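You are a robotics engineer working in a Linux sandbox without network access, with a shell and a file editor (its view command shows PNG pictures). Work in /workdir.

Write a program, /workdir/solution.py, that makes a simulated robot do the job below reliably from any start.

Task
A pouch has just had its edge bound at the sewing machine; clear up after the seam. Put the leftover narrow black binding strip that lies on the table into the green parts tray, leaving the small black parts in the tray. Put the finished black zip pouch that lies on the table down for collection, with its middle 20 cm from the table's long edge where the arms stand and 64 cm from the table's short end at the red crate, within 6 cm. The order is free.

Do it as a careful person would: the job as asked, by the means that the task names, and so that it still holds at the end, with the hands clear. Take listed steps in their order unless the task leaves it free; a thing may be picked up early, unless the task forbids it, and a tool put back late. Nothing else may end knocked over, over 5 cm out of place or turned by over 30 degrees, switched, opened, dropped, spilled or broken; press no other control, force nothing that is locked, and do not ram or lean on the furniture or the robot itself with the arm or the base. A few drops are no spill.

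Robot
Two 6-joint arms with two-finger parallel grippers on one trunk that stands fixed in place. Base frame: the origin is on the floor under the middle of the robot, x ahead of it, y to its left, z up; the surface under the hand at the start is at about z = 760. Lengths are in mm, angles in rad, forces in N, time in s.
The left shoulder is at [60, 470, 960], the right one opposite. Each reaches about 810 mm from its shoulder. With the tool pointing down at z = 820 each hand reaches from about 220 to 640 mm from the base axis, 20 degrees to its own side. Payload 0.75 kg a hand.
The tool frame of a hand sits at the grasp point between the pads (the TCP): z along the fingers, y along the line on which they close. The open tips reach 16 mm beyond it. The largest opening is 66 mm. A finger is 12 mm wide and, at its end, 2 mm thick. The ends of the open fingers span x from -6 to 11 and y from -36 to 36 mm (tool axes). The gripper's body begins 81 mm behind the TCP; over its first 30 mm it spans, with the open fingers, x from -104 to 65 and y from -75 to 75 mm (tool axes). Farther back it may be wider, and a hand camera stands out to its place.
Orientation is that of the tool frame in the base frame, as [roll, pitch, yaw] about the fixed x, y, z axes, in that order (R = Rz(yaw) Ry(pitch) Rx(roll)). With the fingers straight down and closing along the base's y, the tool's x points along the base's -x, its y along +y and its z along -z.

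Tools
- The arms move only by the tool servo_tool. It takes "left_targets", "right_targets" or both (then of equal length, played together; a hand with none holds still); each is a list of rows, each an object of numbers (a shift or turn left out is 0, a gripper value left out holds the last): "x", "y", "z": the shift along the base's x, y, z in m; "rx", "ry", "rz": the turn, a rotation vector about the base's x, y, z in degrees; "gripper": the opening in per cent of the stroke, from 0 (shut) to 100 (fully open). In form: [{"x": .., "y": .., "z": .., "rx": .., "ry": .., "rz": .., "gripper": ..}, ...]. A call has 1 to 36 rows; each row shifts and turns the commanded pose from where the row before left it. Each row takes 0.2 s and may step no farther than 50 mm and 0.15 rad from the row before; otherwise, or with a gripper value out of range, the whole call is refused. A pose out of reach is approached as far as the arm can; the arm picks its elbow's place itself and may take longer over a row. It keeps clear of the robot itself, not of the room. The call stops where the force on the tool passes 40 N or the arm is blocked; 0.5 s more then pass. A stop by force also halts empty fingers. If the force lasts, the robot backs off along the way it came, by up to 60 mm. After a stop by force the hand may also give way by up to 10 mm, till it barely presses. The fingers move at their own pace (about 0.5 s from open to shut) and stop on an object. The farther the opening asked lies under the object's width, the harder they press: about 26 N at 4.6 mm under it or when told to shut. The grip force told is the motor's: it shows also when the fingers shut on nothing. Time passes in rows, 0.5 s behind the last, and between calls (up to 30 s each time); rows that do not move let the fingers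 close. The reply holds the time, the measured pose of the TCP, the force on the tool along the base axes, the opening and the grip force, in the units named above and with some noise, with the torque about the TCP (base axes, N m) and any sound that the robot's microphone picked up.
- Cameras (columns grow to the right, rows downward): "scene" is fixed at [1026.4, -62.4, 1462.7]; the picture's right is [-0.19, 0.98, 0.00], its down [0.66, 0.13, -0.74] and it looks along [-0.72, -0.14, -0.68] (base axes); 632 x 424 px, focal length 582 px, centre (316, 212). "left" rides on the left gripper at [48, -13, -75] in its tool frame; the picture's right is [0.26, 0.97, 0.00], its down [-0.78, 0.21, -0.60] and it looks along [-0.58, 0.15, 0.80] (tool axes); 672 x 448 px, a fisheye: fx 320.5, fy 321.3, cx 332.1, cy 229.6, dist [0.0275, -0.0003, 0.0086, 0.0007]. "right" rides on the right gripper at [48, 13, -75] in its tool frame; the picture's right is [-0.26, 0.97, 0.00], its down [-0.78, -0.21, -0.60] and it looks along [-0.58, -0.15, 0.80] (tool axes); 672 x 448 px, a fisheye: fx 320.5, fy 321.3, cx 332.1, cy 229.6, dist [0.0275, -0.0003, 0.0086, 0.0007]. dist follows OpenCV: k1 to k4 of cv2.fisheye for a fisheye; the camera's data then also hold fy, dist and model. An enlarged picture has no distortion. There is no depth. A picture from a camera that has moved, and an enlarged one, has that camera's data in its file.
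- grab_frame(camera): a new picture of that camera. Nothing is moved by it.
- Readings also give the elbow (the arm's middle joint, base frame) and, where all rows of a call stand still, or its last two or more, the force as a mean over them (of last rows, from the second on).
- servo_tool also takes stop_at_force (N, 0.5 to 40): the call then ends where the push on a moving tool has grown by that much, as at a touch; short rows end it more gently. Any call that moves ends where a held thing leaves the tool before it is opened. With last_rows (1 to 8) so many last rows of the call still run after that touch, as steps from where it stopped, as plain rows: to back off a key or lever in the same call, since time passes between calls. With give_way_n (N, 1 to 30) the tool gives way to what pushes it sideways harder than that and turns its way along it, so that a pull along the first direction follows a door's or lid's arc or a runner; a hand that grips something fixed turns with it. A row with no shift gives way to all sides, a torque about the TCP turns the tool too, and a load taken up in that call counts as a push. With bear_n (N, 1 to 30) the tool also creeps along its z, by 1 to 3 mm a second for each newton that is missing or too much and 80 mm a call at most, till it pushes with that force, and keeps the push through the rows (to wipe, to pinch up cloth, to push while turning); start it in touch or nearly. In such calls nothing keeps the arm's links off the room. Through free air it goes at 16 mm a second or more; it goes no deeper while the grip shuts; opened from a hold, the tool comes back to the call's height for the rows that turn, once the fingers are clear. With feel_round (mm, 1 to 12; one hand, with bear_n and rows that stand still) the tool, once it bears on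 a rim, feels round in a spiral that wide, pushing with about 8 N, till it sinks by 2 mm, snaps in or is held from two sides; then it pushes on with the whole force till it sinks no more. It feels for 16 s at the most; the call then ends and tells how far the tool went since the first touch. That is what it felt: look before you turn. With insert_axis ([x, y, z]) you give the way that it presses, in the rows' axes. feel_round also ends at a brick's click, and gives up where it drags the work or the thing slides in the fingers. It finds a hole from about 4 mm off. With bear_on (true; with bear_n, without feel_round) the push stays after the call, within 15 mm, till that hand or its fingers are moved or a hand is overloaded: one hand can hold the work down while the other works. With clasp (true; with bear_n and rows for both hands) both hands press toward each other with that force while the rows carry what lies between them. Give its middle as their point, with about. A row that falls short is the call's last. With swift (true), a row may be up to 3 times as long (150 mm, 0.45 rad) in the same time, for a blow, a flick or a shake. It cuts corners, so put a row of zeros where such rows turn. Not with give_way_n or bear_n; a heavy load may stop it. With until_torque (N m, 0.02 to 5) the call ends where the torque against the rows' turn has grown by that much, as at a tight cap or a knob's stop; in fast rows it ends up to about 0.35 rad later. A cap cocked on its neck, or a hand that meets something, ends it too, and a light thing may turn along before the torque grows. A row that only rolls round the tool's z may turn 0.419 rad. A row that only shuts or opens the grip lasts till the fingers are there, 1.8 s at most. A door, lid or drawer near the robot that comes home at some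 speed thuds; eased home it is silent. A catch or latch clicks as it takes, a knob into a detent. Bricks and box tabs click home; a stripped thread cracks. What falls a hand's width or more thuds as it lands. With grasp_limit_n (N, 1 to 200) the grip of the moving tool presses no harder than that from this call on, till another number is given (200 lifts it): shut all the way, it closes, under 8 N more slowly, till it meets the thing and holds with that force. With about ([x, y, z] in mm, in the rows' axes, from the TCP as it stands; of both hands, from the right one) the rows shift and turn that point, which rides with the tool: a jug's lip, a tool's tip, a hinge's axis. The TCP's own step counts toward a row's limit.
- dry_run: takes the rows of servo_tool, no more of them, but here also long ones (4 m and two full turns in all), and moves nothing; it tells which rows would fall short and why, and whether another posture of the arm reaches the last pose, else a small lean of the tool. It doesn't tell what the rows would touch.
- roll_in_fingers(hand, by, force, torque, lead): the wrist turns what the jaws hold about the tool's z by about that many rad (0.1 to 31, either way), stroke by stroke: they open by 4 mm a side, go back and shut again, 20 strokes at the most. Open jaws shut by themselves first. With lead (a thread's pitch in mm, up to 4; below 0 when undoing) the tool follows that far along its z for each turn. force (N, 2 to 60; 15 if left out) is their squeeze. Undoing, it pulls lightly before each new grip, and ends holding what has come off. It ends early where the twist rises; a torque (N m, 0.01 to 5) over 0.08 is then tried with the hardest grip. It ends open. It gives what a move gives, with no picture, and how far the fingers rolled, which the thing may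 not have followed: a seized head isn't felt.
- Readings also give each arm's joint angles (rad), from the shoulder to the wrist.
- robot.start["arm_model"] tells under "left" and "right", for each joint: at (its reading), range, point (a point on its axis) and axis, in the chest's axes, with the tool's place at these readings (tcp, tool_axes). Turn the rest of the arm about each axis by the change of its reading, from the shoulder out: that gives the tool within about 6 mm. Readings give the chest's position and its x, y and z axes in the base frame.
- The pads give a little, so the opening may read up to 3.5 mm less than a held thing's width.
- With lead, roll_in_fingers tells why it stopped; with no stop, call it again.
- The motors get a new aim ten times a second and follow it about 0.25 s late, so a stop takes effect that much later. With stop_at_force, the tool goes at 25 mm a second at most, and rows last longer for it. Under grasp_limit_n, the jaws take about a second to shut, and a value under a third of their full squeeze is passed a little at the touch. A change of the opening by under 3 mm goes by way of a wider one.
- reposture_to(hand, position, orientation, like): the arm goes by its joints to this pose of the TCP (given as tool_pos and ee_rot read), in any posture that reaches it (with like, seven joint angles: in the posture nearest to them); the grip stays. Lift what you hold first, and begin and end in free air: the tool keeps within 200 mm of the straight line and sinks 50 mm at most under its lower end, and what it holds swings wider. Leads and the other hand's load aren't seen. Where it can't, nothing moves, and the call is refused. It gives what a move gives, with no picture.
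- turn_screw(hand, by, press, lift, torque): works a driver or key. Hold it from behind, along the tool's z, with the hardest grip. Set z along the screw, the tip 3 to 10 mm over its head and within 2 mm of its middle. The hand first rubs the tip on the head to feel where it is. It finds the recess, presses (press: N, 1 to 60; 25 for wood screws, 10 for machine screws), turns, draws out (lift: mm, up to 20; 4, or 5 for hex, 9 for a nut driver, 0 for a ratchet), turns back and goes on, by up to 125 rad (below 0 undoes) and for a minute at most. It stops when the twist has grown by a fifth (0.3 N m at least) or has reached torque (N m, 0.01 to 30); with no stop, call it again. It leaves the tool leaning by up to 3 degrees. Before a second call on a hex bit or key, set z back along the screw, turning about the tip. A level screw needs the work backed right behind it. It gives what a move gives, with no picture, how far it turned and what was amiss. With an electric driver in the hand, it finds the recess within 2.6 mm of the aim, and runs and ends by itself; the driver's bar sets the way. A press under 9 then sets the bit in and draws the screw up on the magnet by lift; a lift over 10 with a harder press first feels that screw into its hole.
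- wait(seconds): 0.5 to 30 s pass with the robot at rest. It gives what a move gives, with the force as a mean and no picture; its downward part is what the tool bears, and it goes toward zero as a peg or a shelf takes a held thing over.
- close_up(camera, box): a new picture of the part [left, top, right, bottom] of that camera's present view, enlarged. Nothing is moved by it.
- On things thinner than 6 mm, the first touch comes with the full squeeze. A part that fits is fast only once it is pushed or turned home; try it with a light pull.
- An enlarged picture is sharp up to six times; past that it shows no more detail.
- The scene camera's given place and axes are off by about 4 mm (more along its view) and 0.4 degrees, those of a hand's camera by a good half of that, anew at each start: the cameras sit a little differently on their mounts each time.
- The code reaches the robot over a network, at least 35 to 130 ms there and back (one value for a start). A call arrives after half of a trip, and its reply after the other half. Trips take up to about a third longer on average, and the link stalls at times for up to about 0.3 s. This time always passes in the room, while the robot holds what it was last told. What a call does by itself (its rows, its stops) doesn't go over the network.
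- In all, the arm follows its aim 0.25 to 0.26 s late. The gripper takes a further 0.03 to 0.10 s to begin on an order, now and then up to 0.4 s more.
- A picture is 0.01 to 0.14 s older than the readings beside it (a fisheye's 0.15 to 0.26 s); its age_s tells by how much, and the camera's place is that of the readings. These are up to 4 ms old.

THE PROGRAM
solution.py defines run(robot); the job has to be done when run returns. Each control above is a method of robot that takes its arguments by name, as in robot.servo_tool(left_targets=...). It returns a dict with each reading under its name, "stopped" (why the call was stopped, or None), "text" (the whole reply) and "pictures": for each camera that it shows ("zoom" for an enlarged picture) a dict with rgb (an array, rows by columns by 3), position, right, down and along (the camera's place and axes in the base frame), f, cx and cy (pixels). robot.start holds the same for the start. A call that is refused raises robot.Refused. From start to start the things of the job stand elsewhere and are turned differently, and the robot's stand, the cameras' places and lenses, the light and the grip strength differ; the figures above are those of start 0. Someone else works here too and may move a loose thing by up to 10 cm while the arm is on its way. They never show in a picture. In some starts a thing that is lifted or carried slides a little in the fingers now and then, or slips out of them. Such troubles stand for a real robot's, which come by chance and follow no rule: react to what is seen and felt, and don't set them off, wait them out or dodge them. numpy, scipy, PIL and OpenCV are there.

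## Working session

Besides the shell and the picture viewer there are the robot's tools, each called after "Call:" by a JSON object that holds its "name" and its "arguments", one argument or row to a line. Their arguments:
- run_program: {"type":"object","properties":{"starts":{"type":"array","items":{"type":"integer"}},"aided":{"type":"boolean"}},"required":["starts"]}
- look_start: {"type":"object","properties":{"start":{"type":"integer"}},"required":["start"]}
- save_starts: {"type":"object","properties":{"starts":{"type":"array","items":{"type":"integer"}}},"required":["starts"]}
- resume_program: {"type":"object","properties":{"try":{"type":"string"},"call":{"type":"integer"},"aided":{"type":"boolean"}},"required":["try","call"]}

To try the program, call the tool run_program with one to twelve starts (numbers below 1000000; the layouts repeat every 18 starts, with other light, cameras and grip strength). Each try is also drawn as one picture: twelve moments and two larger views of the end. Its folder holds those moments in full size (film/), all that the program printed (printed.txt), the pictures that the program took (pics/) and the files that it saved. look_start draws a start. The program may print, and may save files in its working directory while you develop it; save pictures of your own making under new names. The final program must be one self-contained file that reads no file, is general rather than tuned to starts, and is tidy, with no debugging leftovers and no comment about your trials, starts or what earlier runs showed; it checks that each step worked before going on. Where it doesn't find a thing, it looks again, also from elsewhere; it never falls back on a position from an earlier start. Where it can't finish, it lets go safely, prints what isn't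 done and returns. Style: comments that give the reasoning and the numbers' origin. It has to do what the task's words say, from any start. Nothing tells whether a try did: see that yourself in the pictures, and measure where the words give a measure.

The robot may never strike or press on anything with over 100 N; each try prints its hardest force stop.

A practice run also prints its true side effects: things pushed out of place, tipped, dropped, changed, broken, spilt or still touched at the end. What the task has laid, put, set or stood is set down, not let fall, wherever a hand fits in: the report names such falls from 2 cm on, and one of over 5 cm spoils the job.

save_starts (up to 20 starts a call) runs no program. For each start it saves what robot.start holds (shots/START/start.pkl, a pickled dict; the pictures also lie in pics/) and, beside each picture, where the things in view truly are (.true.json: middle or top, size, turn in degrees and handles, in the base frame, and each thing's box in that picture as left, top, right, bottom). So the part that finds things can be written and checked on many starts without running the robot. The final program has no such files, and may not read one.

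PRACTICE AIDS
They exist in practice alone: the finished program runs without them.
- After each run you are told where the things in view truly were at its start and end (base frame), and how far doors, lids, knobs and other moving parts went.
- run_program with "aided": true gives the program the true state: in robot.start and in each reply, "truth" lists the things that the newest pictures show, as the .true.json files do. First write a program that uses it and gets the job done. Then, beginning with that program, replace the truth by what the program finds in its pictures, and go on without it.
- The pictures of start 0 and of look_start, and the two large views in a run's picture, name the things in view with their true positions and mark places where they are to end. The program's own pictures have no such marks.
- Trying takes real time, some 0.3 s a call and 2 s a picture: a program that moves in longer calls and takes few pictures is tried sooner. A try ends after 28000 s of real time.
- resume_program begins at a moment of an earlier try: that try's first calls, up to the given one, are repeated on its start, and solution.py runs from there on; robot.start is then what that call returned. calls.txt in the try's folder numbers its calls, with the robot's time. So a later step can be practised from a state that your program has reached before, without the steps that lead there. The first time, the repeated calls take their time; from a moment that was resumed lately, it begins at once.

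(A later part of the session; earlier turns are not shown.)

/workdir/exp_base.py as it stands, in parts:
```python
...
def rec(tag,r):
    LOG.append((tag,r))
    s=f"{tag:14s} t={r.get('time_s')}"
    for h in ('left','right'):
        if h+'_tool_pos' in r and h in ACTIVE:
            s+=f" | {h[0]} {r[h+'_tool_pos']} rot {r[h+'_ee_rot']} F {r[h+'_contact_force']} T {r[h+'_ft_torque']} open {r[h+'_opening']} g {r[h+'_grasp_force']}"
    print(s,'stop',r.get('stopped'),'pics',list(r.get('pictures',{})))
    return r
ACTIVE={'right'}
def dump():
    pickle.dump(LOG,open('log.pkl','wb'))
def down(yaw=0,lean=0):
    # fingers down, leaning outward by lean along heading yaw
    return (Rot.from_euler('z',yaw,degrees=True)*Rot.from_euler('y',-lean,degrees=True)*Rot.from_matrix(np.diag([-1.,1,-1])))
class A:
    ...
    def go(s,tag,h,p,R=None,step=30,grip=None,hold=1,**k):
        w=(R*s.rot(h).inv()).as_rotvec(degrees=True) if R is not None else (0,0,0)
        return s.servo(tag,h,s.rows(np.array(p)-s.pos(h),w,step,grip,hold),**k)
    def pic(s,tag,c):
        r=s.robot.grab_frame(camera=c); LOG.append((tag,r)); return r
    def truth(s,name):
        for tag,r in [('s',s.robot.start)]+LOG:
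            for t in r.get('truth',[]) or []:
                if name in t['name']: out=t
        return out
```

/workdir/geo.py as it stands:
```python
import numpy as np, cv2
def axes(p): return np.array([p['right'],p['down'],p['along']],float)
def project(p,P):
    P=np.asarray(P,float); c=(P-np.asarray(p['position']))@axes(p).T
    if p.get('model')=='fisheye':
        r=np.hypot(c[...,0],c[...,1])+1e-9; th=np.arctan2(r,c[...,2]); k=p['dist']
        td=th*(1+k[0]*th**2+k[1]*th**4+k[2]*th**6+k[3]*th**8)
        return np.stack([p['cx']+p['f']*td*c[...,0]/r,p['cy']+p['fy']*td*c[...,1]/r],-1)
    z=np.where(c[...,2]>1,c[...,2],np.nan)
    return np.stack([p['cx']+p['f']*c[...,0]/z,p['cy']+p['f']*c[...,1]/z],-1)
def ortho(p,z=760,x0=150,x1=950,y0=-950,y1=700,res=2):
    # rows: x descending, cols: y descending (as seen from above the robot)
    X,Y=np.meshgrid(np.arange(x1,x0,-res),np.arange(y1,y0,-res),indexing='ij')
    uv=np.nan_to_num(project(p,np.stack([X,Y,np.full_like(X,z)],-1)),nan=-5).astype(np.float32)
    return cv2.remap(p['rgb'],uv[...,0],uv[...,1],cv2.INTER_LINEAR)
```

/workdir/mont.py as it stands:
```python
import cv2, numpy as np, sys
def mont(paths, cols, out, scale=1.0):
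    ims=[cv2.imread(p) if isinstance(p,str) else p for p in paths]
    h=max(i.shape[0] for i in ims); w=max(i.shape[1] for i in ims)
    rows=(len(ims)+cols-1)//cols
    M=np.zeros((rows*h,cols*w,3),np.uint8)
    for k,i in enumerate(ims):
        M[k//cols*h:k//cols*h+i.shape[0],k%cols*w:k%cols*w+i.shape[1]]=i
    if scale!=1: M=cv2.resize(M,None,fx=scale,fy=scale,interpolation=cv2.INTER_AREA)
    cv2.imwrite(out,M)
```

```bash
cd /workdir; head -28 runs/004_start0/printed.txt | cut -c1-170; ls runs/004_start0/pics | grep png | tr '\n' ' '
```

```text
start          t=0.0 | r [431.8, -334.4, 1020.1] rot [-3.14, -0.009, -3.14] F [-0.2, -0.1, 0.4] T [-0.01, 0.04, 0.0] open 65.9 g 0.1 stop None pics ['scene', 'right', 'le
empty          t=1.6 | r [432.0, -334.5, 1020.3] rot [-3.14, -0.009, -3.14] F [-4.4, -1.4, -2.6] T [0.14, -0.13, 0.01] open 0.0 g 19.7 stop None pics []
above          t=4.6 | r [488.8, -124.4, 848.9] rot [-3.131, 0.347, 3.089] F [-14.4, -13.3, 2.1] T [-0.3, 0.36, -0.16] open 40.0 g 0.1 stop None pics []
low            t=5.8 | r [492.8, -118.0, 801.1] rot [-3.14, 0.352, 3.091] F [-9.7, -9.0, 3.7] T [-0.31, 0.31, -0.16] open 40.0 g 0.1 stop None pics []
touch          t=8.2 | r [494.0, -116.6, 777.0] rot [3.14, 0.356, 3.096] F [3.2, 2.1, 1.7] T [0.39, -0.18, 0.21] open 39.5 g 0.1 stop stopped in row 8 (right hand): the f
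shut           t=11.0 | r [500.4, -112.9, 777.2] rot [3.129, 0.368, 3.093] F [-11.0, -7.8, 9.1] T [-0.37, 0.17, -0.17] open 1.9 g 26.2 stop None pics []
lift           t=13.1 | r [495.9, -117.3, 858.6] rot [-3.116, 0.33, 3.107] F [-2.1, -1.5, -8.8] T [0.29, -0.29, 0.1] open 1.9 g 26.4 stop None pics []
     binding strip at the needle [499.0, -108.0, 833.0] [[414.0, -107.0, 809.0], [414.0, -129.0, 811.0], [581.0, -93.0, 804.0], [577.0, -74.0, 814.0]] 852.0
over           t=16.0 | r [453.0, 45.0, 897.5] rot [3.105, 0.374, -2.679] F [-21.5, -30.2, -3.8] T [0.31, -0.34, 0.01] open 1.8 g 26.2 stop None pics []
over2          t=17.2 | r [446.0, 46.2, 879.0] rot [3.131, 0.347, -2.653] F [6.4, 9.2, 6.5] T [-0.28, 0.37, -0.1] open 1.8 g 25.8 stop None pics []
     binding strip at the needle [448.0, 54.0, 854.0] [[383.0, 1.0, 824.0], [398.0, -14.0, 824.0], [511.0, 116.0, 836.0], [496.0, 129.0, 845.0]] 873.0
lower          t=19.7 | r [446.0, 43.6, 827.9] rot [-3.135, 0.347, -2.644] F [7.6, 9.6, 4.3] T [-0.35, 0.33, -0.09] open 1.8 g 25.6 stop None pics []
     binding strip at the needle [449.0, 52.0, 804.0] [[383.0, -2.0, 773.0], [399.0, -17.0, 773.0], [513.0, 115.0, 790.0], [498.0, 128.0, 799.0]] 822.0
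lower          t=21.4 | r [446.5, 45.0, 808.1] rot [-3.138, 0.349, -2.648] F [1.7, 1.9, 4.8] T [-0.36, 0.31, -0.1] open 1.8 g 25.7 stop None pics []
     binding strip at the needle [448.0, 53.0, 790.0] [[376.0, -3.0, 764.0], [391.0, -18.0, 764.0], [520.0, 118.0, 790.0], [504.0, 130.0, 800.0]] 804.0
lower          t=23.1 | r [445.9, 44.2, 791.0] rot [3.138, 0.354, -2.661] F [-4.0, -4.7, 4.4] T [-0.22, 0.08, -0.05] open 1.8 g 25.7 stop None pics []
     binding strip at the needle [447.0, 52.0, 778.0] [[368.0, -3.0, 764.0], [383.0, -20.0, 764.0], [526.0, 110.0, 787.0], [511.0, 122.0, 796.0]] 796.0
open           t=25.7 | r [446.1, 44.2, 791.0] rot [3.138, 0.354, -2.663] F [-6.6, -9.1, -0.5] T [0.19, -0.01, 0.0] open 30.3 g 0.1 stop None pics []
     binding strip at the needle [450.0, 51.0, 769.0] [[362.0, 5.0, 764.0], [374.0, -13.0, 764.0], [538.0, 96.0, 769.0], [525.0, 114.0, 769.0]] 775.0
up             t=28.2 | r [443.1, 41.0, 867.5] rot [-3.119, 0.307, -2.65] F [-2.1, -2.3, -9.2] T [0.32, -0.33, 0.02] open 30.3 g 0.1 stop None pics []
     binding strip at the needle [450.0, 51.0, 769.0] [[362.0, 5.0, 764.0], [374.0, -13.0, 764.0], [538.0, 96.0, 769.0], [525.0, 114.0, 769.0]] 775.0
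pabove         t=32.8 | r [571.5, -433.6, 932.8] rot [3.116, 0.042, 3.135] F [-23.5, -0.2, -5.1] T [0.01, -0.46, -0.04] open 66.0 g 0.1 stop None pics []
plow           t=34.4 | r [570.8, -438.6, 836.1] rot [3.138, 0.012, 3.138] F [4.8, 0.3, 6.2] T [0.05, 0.48, -0.01] open 66.0 g 0.0 stop None pics []
touch          t=38.2 | r [574.3, -438.8, 777.8] rot [3.135, 0.028, 3.136] F [-2.9, -0.4, 0.2] T [0.01, -0.43, 0.04] open 66.0 g 0.0 stop stopped in row 14 (right hand): 
     pouch at the needle [573.0, -440.0, 764.0] [[455.0, -526.0, 763.0], [672.0, -548.0, 762.0], [683.0, -348.0, 761.0], [469.0, -343.0, 761.0]] 788.0
shut           t=45.1 | r [579.2, -438.7, 778.1] rot [3.138, 0.05, 3.138] F [-10.3, -0.7, 10.4] T [0.04, 0.0, -0.01] open 3.7 g 8.8 stop None pics []
     pouch at the needle [578.0, -431.0, 766.0] [[482.0, -345.0, 762.0], [473.0, -521.0, 768.0], [671.0, -526.0, 775.0], [672.0, -340.0, 760.0]] 796.0
lift           t=47.2 | r [569.3, -439.3, 817.3] rot [-3.141, -0.009, 3.138] F [-4.8, 0.0, -8.7] T [0.04, -0.46, 0.04] open 3.4 g 8.7 stop None pics []
000_left.png 000_right.png 000_scene.png 002_right.png 006_right.png 011_right.png 012_scene.png 015_right.png 016_scene.png 018_right.png 019_scene.png 021_right.png 022_scene.png 024_right.png 025_scene.png 027_right.png 029_right.png 030_scene.png 034_right.png 036_right.png 037_scene.png 040_right.png 041_scene.png 043_right.png 044_scene.png 046_right.png 047_scene.png 049_scene.png 051_right.png 052_scene.png 056_right.png 057_scene.png 
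```

View /workdir/runs/004_start0/film.png

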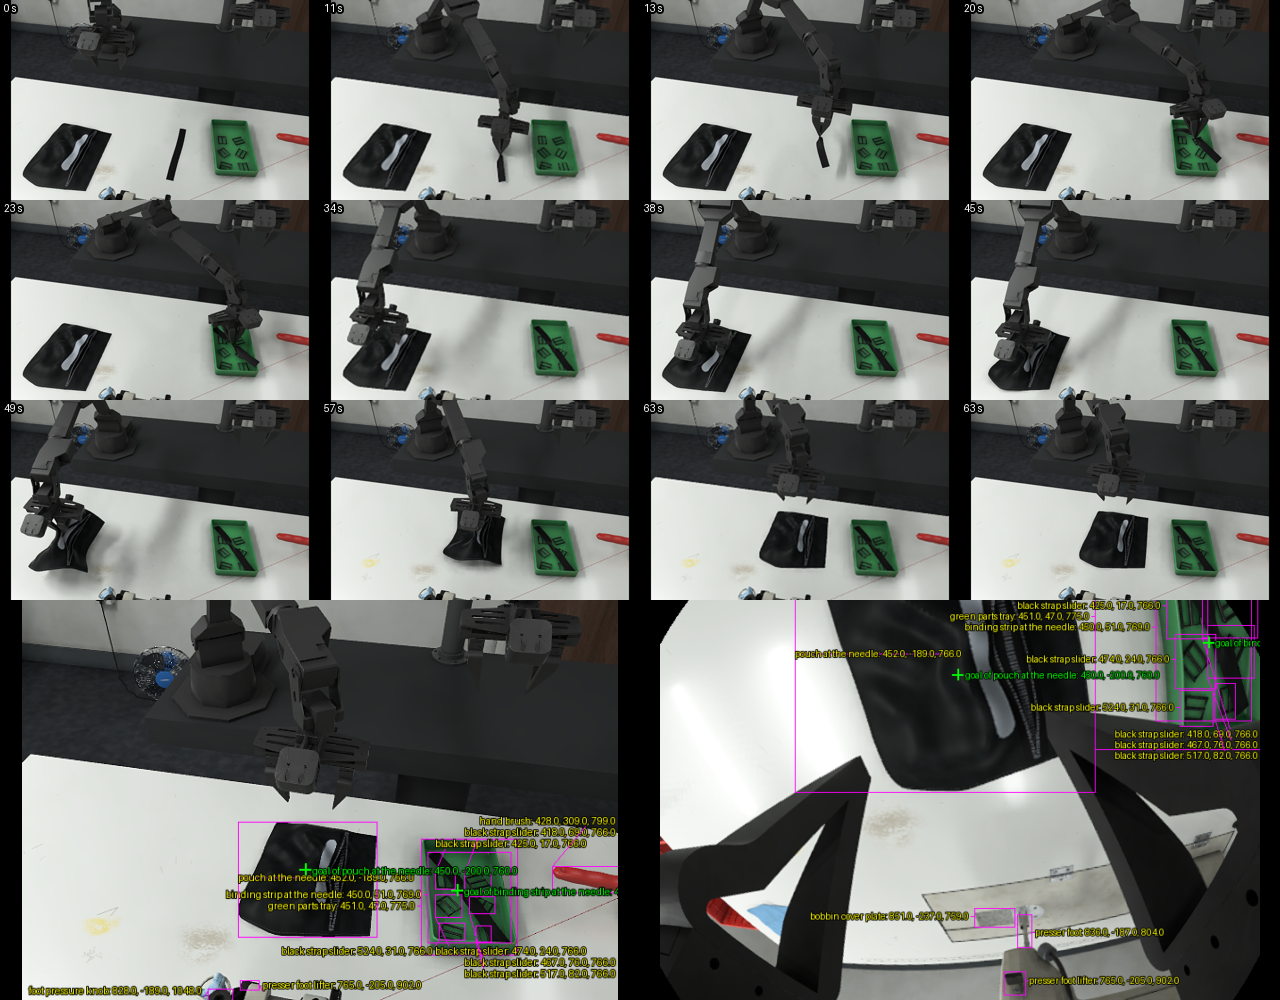

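```bash
cd /workdir; python3 -c "
from mont import mont
import cv2
d='runs/004_start0/pics/'
ims=[cv2.resize(cv2.imread(d+n+'_scene.png')[190:414,280:616],None,fx=2,fy=2,interpolation=cv2.INTER_CUBIC) for n in ['012','016','025']]
ims+=[d+n+'_right.png' for n in ['002','015','024','029','040','046']]
mont(ims,3,'v/a.png',0.8)
"
```

```text
(no output)
```

View /workdir/v/a.png

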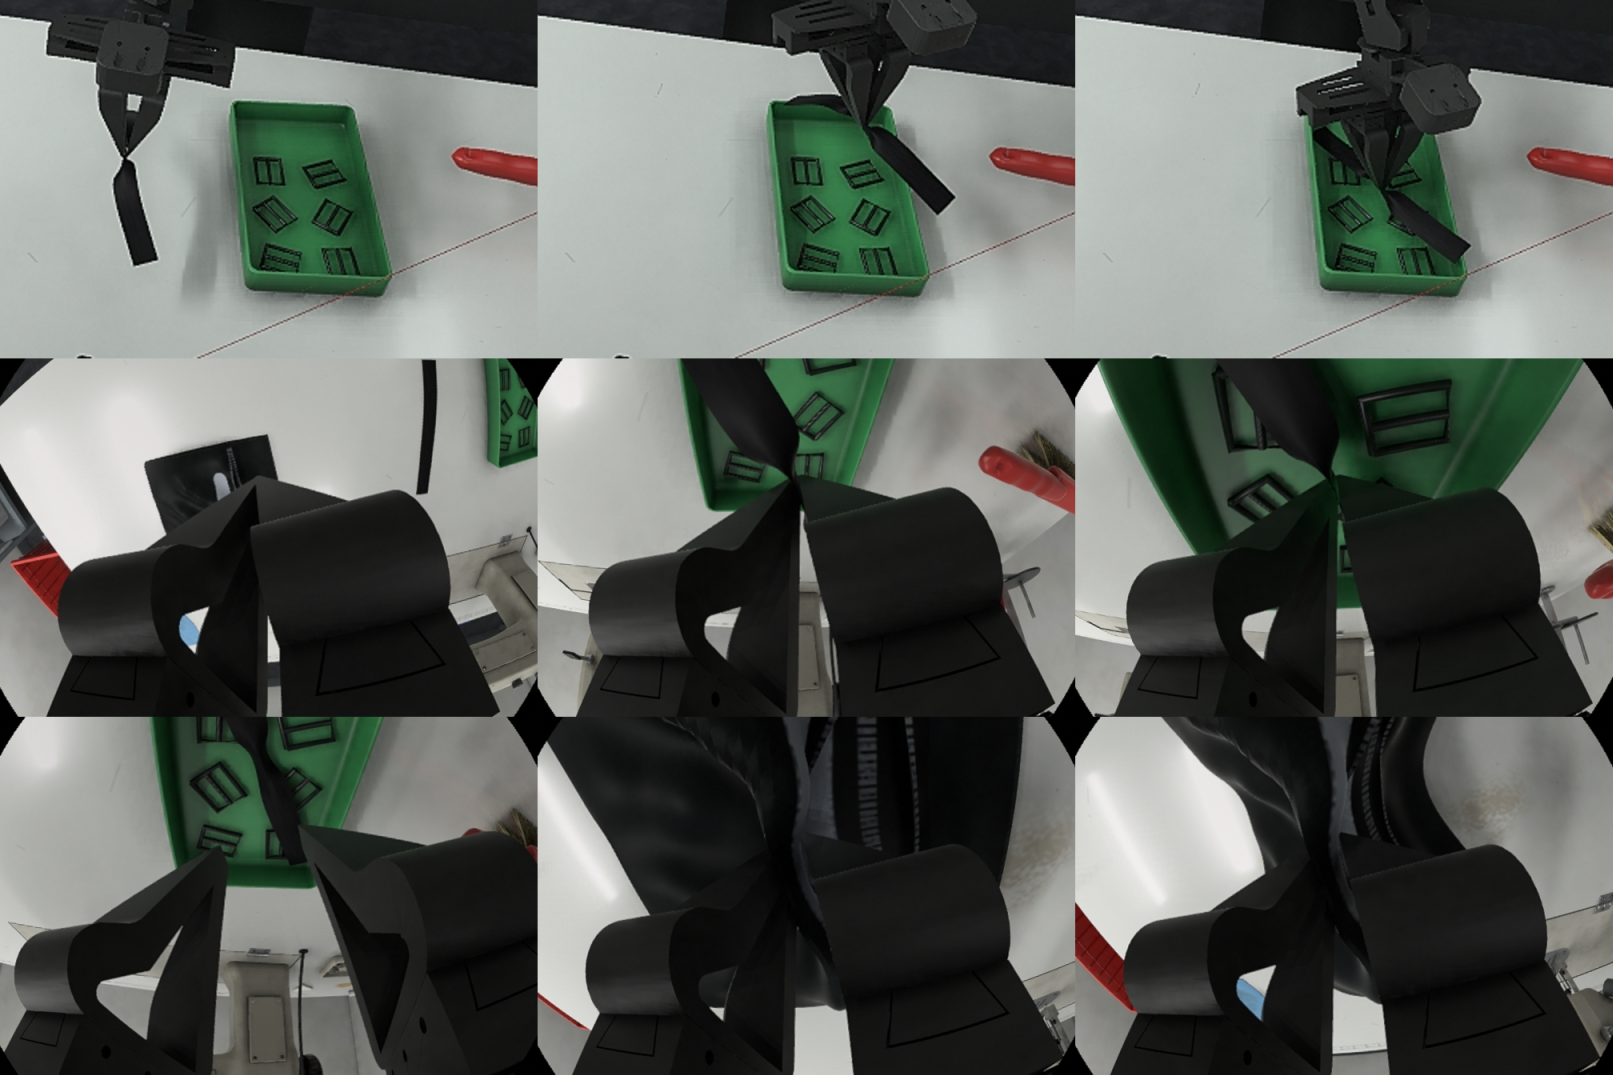

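```bash
cd /workdir; python3 - <<'E'
import pickle,json,cv2,numpy as np
from geo import *; from mont import mont
ims=[]
for i,c in [(17,'scene'),(2,'scene'),(5,'scene'),(9,'right')]:
    s=pickle.load(open(f'shots/{i}/start.pkl','rb'))
    o=ortho(s['pictures'][c],x0=150,x1=1150,res=2)[...,::-1].copy()
    f=lambda P:(int((700-P[1])/2),int((1150-P[0])/2))
    for x in range(200,1150,100): cv2.line(o,f([x,700]),f([x,670]),(0,0,255)); cv2.putText(o,str(x),f([x,670]),0,.4,(0,0,255))
    for y in range(-900,700,100): cv2.line(o,f([150,y]),f([180,y]),(0,0,255)); cv2.putText(o,str(y),f([180,y]),0,.4,(0,0,255))
    ims.append(o)
mont(ims,2,'v/o.png')
E
```

```text
(no output)
```

View /workdir/v/o.png

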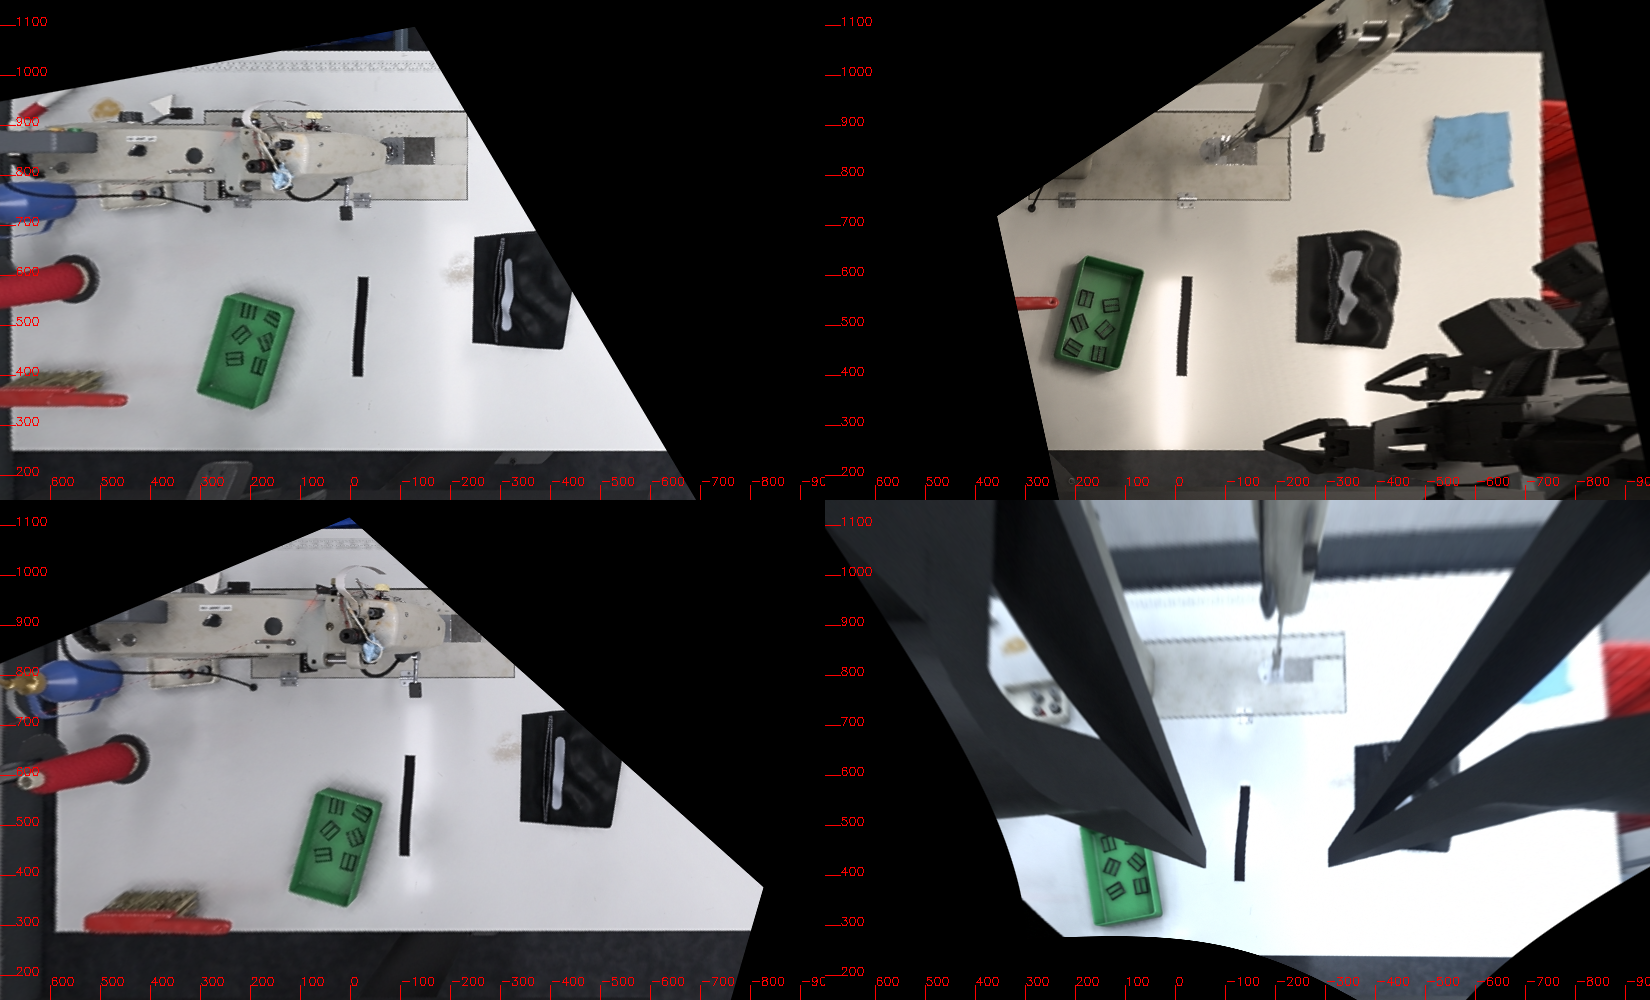

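```bash
cd /workdir; cat > fitcam.py <<'E'
# dev tool: true pose of a hand camera from known outlines
import numpy as np, cv2, pickle, json
from scipy.spatial.transform import Rotation as Rot
from scipy.optimize import least_squares
from scipy.ndimage import map_coordinates
from geo import *
def truth_of(i):
    return {t['name']:t for cc in['scene','right','left'] for t in json.load(open(f'shots/{i}/pics/000_{cc}.true.json'))['things']}
def model(T,strip=True):
    t=T['table back strip']['top']; x0=t[0]-132; y0=t[1]-710
    P=[];N=[];K=[]
    def seg(a,b,n,k,step=10):
        a=np.array(a,float);b=np.array(b,float);m=max(3,int(np.linalg.norm(b-a)/step))
        for s in (np.arange(m)+.5)/m: P.append(a+(b-a)*s);N.append([*n,0]);K.append(k)
    # normals point to the bright side
    seg([x0,y0,760],[x0,y0+1420,760],[1,0],0,15); seg([x0+800,y0,760],[x0+800,y0+800,760],[-1,0],1,25)
    seg([x0,y0,760],[x0+800,y0,760],[0,1],2,15)
    if strip:
        c=np.array(T['binding strip at the needle']['corners']); m=c.mean(0)
        for k in range(4):
            a,b=c[k],c[(k+1)%4]; d=(b-a)[:2]; n=np.array([d[1],-d[0]])/np.linalg.norm(d)
            if n@((a+b)/2-m)[:2]<0:n=-n
            seg(a+(b-a)*.05,b-(b-a)*.05,n,3 if np.linalg.norm(d)>100 else 4,8 if np.linalg.norm(d)>100 else 4)
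    c=np.array(T['pouch at the needle']['corners']); k=np.argsort(-c[:,1])[:2]; seg(c[k[0]],c[k[1]],[0,1],5)
    tr=T['green parts tray']; a=np.radians(tr['yaw']); u=np.array([np.cos(a),np.sin(a),0]); v=np.array([-u[1],u[0],0]); m=np.array(tr['centre'])
    for n,w,hn,hw in[(u,v,100,60),(-u,v,100,60),(v,u,60,100),(-v,u,60,100)]:
        seg(m+n*hn+w*(hw-15)+[0,0,15],m+n*hn-w*(hw-15)+[0,0,15],n[:2],6,10)
    return np.array(P),np.array(N,float),np.array(K)
def moved(p,x,tcp):
    R=Rot.from_rotvec(x[:3],degrees=True).as_matrix(); q=dict(p)
    for k in('right','down','along'): q[k]=R@p[k]
    q['position']=tcp+R@(p['position']-tcp)+x[3:6]; return q
def fit(p,tcp,M,x0=None,draw=False):
    P,N,K=M; g=cv2.GaussianBlur(p['rgb'][...,2].astype(np.float32),(0,0),.7)
    # the rim is the outline only on the side that faces away from the camera
    keep=(K!=6)|(((p['position']-P)*N).sum(1)<-5); P,N,K=P[keep],N[keep],K[keep]
    white=np.percentile(g,85); Tn=np.cross(N,[0,0,1.])
    def match(x,rng):
        q=moved(p,x,tcp); uv=project(q,P); t=project(q,P+Tn)-uv; t/=np.linalg.norm(t,axis=1)[:,None]+1e-9
        n=np.stack([t[:,1],-t[:,0]],1); n*=np.sign(((project(q,P+N)-uv)*n).sum(1))[:,None]
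        s=np.arange(-rng,rng+.01,.5); S=uv[:,None]+n[:,None]*s[None,:,None]
        gx,gy=GX,GY
        dx=map_coordinates(gx,[S[...,1],S[...,0]],order=1);dy=map_coordinates(gy,[S[...,1],S[...,0]],order=1)
        d=dx*n[:,:1]+dy*n[:,1:]; d=np.where(d>.97*np.hypot(dx,dy),d,0)
        j=(d*(1-.3*abs(s)/rng)).argmax(1); e=S[np.arange(len(P)),j]
        ok=(d[np.arange(len(P)),j]>.07*white)&(e[:,0]>5)&(e[:,0]<667)&(e[:,1]>5)&(e[:,1]<443)&(np.hypot(e[:,0]-332,e[:,1]-230)<340)
        return e,n,ok
    GX=cv2.Sobel(g,-1,1,0)/8;GY=cv2.Sobel(g,-1,0,1)/8
    best=None
    for init in ([x0] if x0 is not None else [[a,b,0,0,0,0] for a in(-2.5,0,2.5) for b in(0,3,6)]):
        x=np.array(init,float)
        for rng in(14,8,4,3):
            e,n,ok=match(x,rng)
            f=lambda x:np.r_[((project(moved(p,x,tcp),P[ok])-e[ok])*n[ok]).sum(1)*.5,x[:3]/6,x[3:]/5]
            x=least_squares(f,x,loss='cauchy',f_scale=rng/6).x
        r=f(x)[:-6]*2; sc=(abs(r)<1).sum()
        if best is None or sc>best[0]: best=(sc,x,np.bincount(K[ok][abs(r)<1],minlength=7))
    return best
if __name__=='__main__':
    for h in('right','left'):
      for i in range(18):
        s=pickle.load(open(f'shots/{i}/start.pkl','rb')); M=model(truth_of(i))
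        sc,x,k=fit(s['pictures'][h],np.array(s[h+'_tool_pos']),M)
        az=s[h+'_joint angles'][0]*(1 if h=='right' else -1)
        w=Rot.from_euler('z',-az).apply(x[:3])
        print(h,i,sc,k,np.round(x,1),'arm frame',np.round(w,1),np.round(np.degrees(az)))
E
python3 fitcam.py
```

```text
right 0 103 [ 0 25 20 32  0 21  5] [-1.  -0.9  0.8  8.1  0.4 -1.9] arm frame [-1.3 -0.5  0.8] 20.0
right 1 162 [44 23 26 36  8 21  4] [ 0.1 -1.1  2.3  0.9  2.9 -1.9] arm frame [-0.8 -0.8  2.3] 50.0
right 2 133 [23 23 20 33  8 21  5] [-2.4 -2.   1.9  6.  -0.9 -3.9] arm frame [-3.1  0.7  1.9] 53.0
right 3 145 [38 26 20 19  8 20 14] [ 0.9 -0.5 -1.7  2.   1.5  3.7] arm frame [ 0.4 -1.  -1.7] 40.0
right 4 183 [64 26 23 43  7 20  0] [-0.4 -1.5  1.7  1.   3.8 -2.5] arm frame [-1.5 -0.4  1.7] 61.0
right 5 189 [73 25 22 40  7 21  1] [2.5 2.1 0.5 0.3 0.9 3.6] arm frame [ 3.2 -0.6  0.5] 49.0
right 6 117 [30 25 22 12  8 20  0] [ 0.7  0.1  1.5 -0.5  2.5  1.1] arm frame [ 0.5 -0.5  1.5] 51.0
right 7 117 [29 24 23 13  8 20  0] [-3.   0.4  2.5  8.6 -5.5  1.1] arm frame [-1.9  2.3  2.5] 43.0
right 8 154 [59 27 21 11  8 21  7] [-0.2 -0.5  0.   3.8 -1.2  7.1] arm frame [-0.5 -0.3  0. ] 38.0
right 9 138 [29 21 20 31  8 13 16] [ 1.7 -2.1  0.5 -0.8  4.4  1.5] arm frame [-0.6 -2.6  0.5] 51.0
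right 10 129 [20 24 21 16  6 21 21] [-2.6 -2.9  3.1  6.9  1.1 -3. ] arm frame [-3.9 -0.5  3.1] 39.0
right 11 144 [25 20 28 29  7 21 14] [-0.5 -4.2  4.5 -1.3  8.3  7.5] arm frame [-3.6 -2.2  4.5] 52.0
right 12 125 [27 23 26 14  4 21 10] [ 0.5  0.8  2.9  0.9 -2.4  1.4] arm frame [0.8 0.4 2.9] 33.0
right 13 124 [27 23 24 15  6 20  9] [-2.2 -1.9  3.1  3.4 -1.8 -0.9] arm frame [-2.9 -0.4  3.1] 33.0
right 14 112 [ 0 23 21 33  3 21 11] [ 0.6 -0.2  2.7  1.2  1.5  0.6] arm frame [ 0.4 -0.4  2.7] 28.0
right 15 154 [32 23 20 43  7 20  9] [ 0.8 -2.1 -0.4  1.3  1.9  0.6] arm frame [-1.1 -2.  -0.4] 51.0
right 16 138 [32 25 23 26  8 20  4] [ 1.   0.6 -0.6 -0.3  0.4  2.8] arm frame [ 1.1 -0.4 -0.6] 52.0
right 17 147 [33 25 20 33  8 20  8] [ 2.1  2.4 -1.9 -0.4 -2.1  1.5] arm frame [ 3.2 -0.2 -1.9] 52.0
left 0 99 [58  8  0  0  1  4 28] [0.4 4.4 0.7 1.4 7.9 5.7] arm frame [-3.7  2.4  0.7] -62.0
left 1 86 [33  8  0  7  4  4 30] [-1.3  1.8  0.9  2.7 -1.7  0.4] arm frame [-2.2  0.   0.9] -54.0
left 2 92 [49  8  0  3  3  5 24] [ 1.  -2.8  2.   2.3 -4.   0.1] arm frame [ 2.9 -0.5  2. ] -60.0
left 3 61 [34  8  0  0  0  0 19] [ 1.2  0.4 -1.7  3.4  0.4  4.5] arm frame [ 0.4  1.3 -1.7] -55.0
left 4 118 [60  7  0 14  4  0 33] [ 2.4 -0.5 -0.7  5.6 -2.6 -1.4] arm frame [ 1.6  1.8 -0.7] -60.0
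left 5 143 [66 12 11 35  3  0 16] [-3.8  2.3 -4.2  1.7  6.2  0.9] arm frame [-3.8 -2.3 -4.2] -62.0
left 6 86 [33  5  0 15  4  7 22] [ 1.3 -1.9  4.1  3.2 -4.1  2.9] arm frame [ 2.3 -0.1  4.1] -51.0
left 7 87 [53  8  0  0  0  3 23] [-3.3  2.1  3.1  0.   0.5  2.5] arm frame [-3.7 -1.3  3.1] -52.0
left 8 92 [33  6  0 12  4  7 30] [ 1.7 -2.3  2.4  0.3 -4.9  1. ] arm frame [2.8 0.  2.4] -54.0
left 9 102 [61  8  0  0  0  7 26] [-1.9  2.7 -4.3 -0.2  0.   7.9] arm frame [-3.3 -0.3 -4.3] -60.0
left 10 101 [58  8  0  0  2  1 32] [ 1.4  2.3 -1.7  3.1  0.9  4.9] arm frame [-1.3  2.3 -1.7] -62.0
left 11 76 [37  8  0  5  4  2 20] [ 2.   0.8 -4.   5.2  4.2  3.3] arm frame [ 0.7  2.1 -4. ] -50.0
left 12 64 [29  3  0 19  4  0  9] [-0.4  0.3  5.1 -2.7 -1.2  6.2] arm frame [-0.5 -0.1  5.1] -53.0
left 13 69 [31  7  0  0  1  0 30] [0.7 2.2 2.7 2.9 0.9 4.3] arm frame [-1.4  1.8  2.7] -54.0
left 14 79 [34  6  0 13  4  5 17] [0.5 2.7 2.6 1.9 4.5 8.6] arm frame [-1.8  2.   2.6] -52.0
left 15 99 [58  8  0  3  4  2 24] [ 1.2 -2.2 -1.6  1.5 -4.7  1.5] arm frame [ 2.5 -0.1 -1.6] -60.0
left 16 111 [61  7  0 11  4  0 28] [ 1.1  0.7 -0.5  1.8  0.3 -0.2] arm frame [-0.1  1.3 -0.5] -60.0
left 17 79 [37  9  0 11  4  7 11] [-1.8 -0.2  1.9 -0.7 -1.3  3.3] arm frame [-1.  -1.5  1.9] -50.0
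```

```bash
cd /workdir; cat exp_base.py > solution.py; cat >> solution.py <<'E'
def run(robot):
    a=A(robot); ACTIVE.add('left')
    rec('start',robot.start)
    try:
        c=np.array(a.truth('binding')['centre']); t=np.array(a.truth('tray')['centre'])
        a.go('park','left',[250,300,1050],down(0,0))
        h='right'
        for p,yaw,L in [([300,-300,1000],0,-10),([330,-550,980],-30,-10),([c[0]-120,c[1]-40,980],0,0),([c[0]-80,c[1],920],0,10),([c[0]-10,c[1],900],0,25),([c[0]-10,c[1],820],0,25),
                        ([c[0]-60,c[1],900],30,25),([c[0]-100,c[1]-50,950],60,10),([450,-400,950],0,0),([450,-250,920],0,0),([300,-300,1000],0,-10)]:
            a.go('pose',h,p,down(yaw,L),hold=2); a.pic('pic',h)
        a.go('park',h,[250,-350,1050],down(0,0))
        h='left'
        for p,yaw,L in [([300,200,1000],0,-10),([300,50,1000],-20,-10),([350,c[1]+60,960],0,10),([400,c[1]+80,920],0,25),([t[0]-60,t[1],950],0,10),([t[0]-50,t[1]+30,950],-60,10),([t[0]-50,t[1]-30,950],50,0),([300,200,1000],0,-10)]:
            a.go('pose',h,p,down(yaw,L),hold=2); a.pic('pic',h)
    finally: dump()
E
```

```text
(no output)
```

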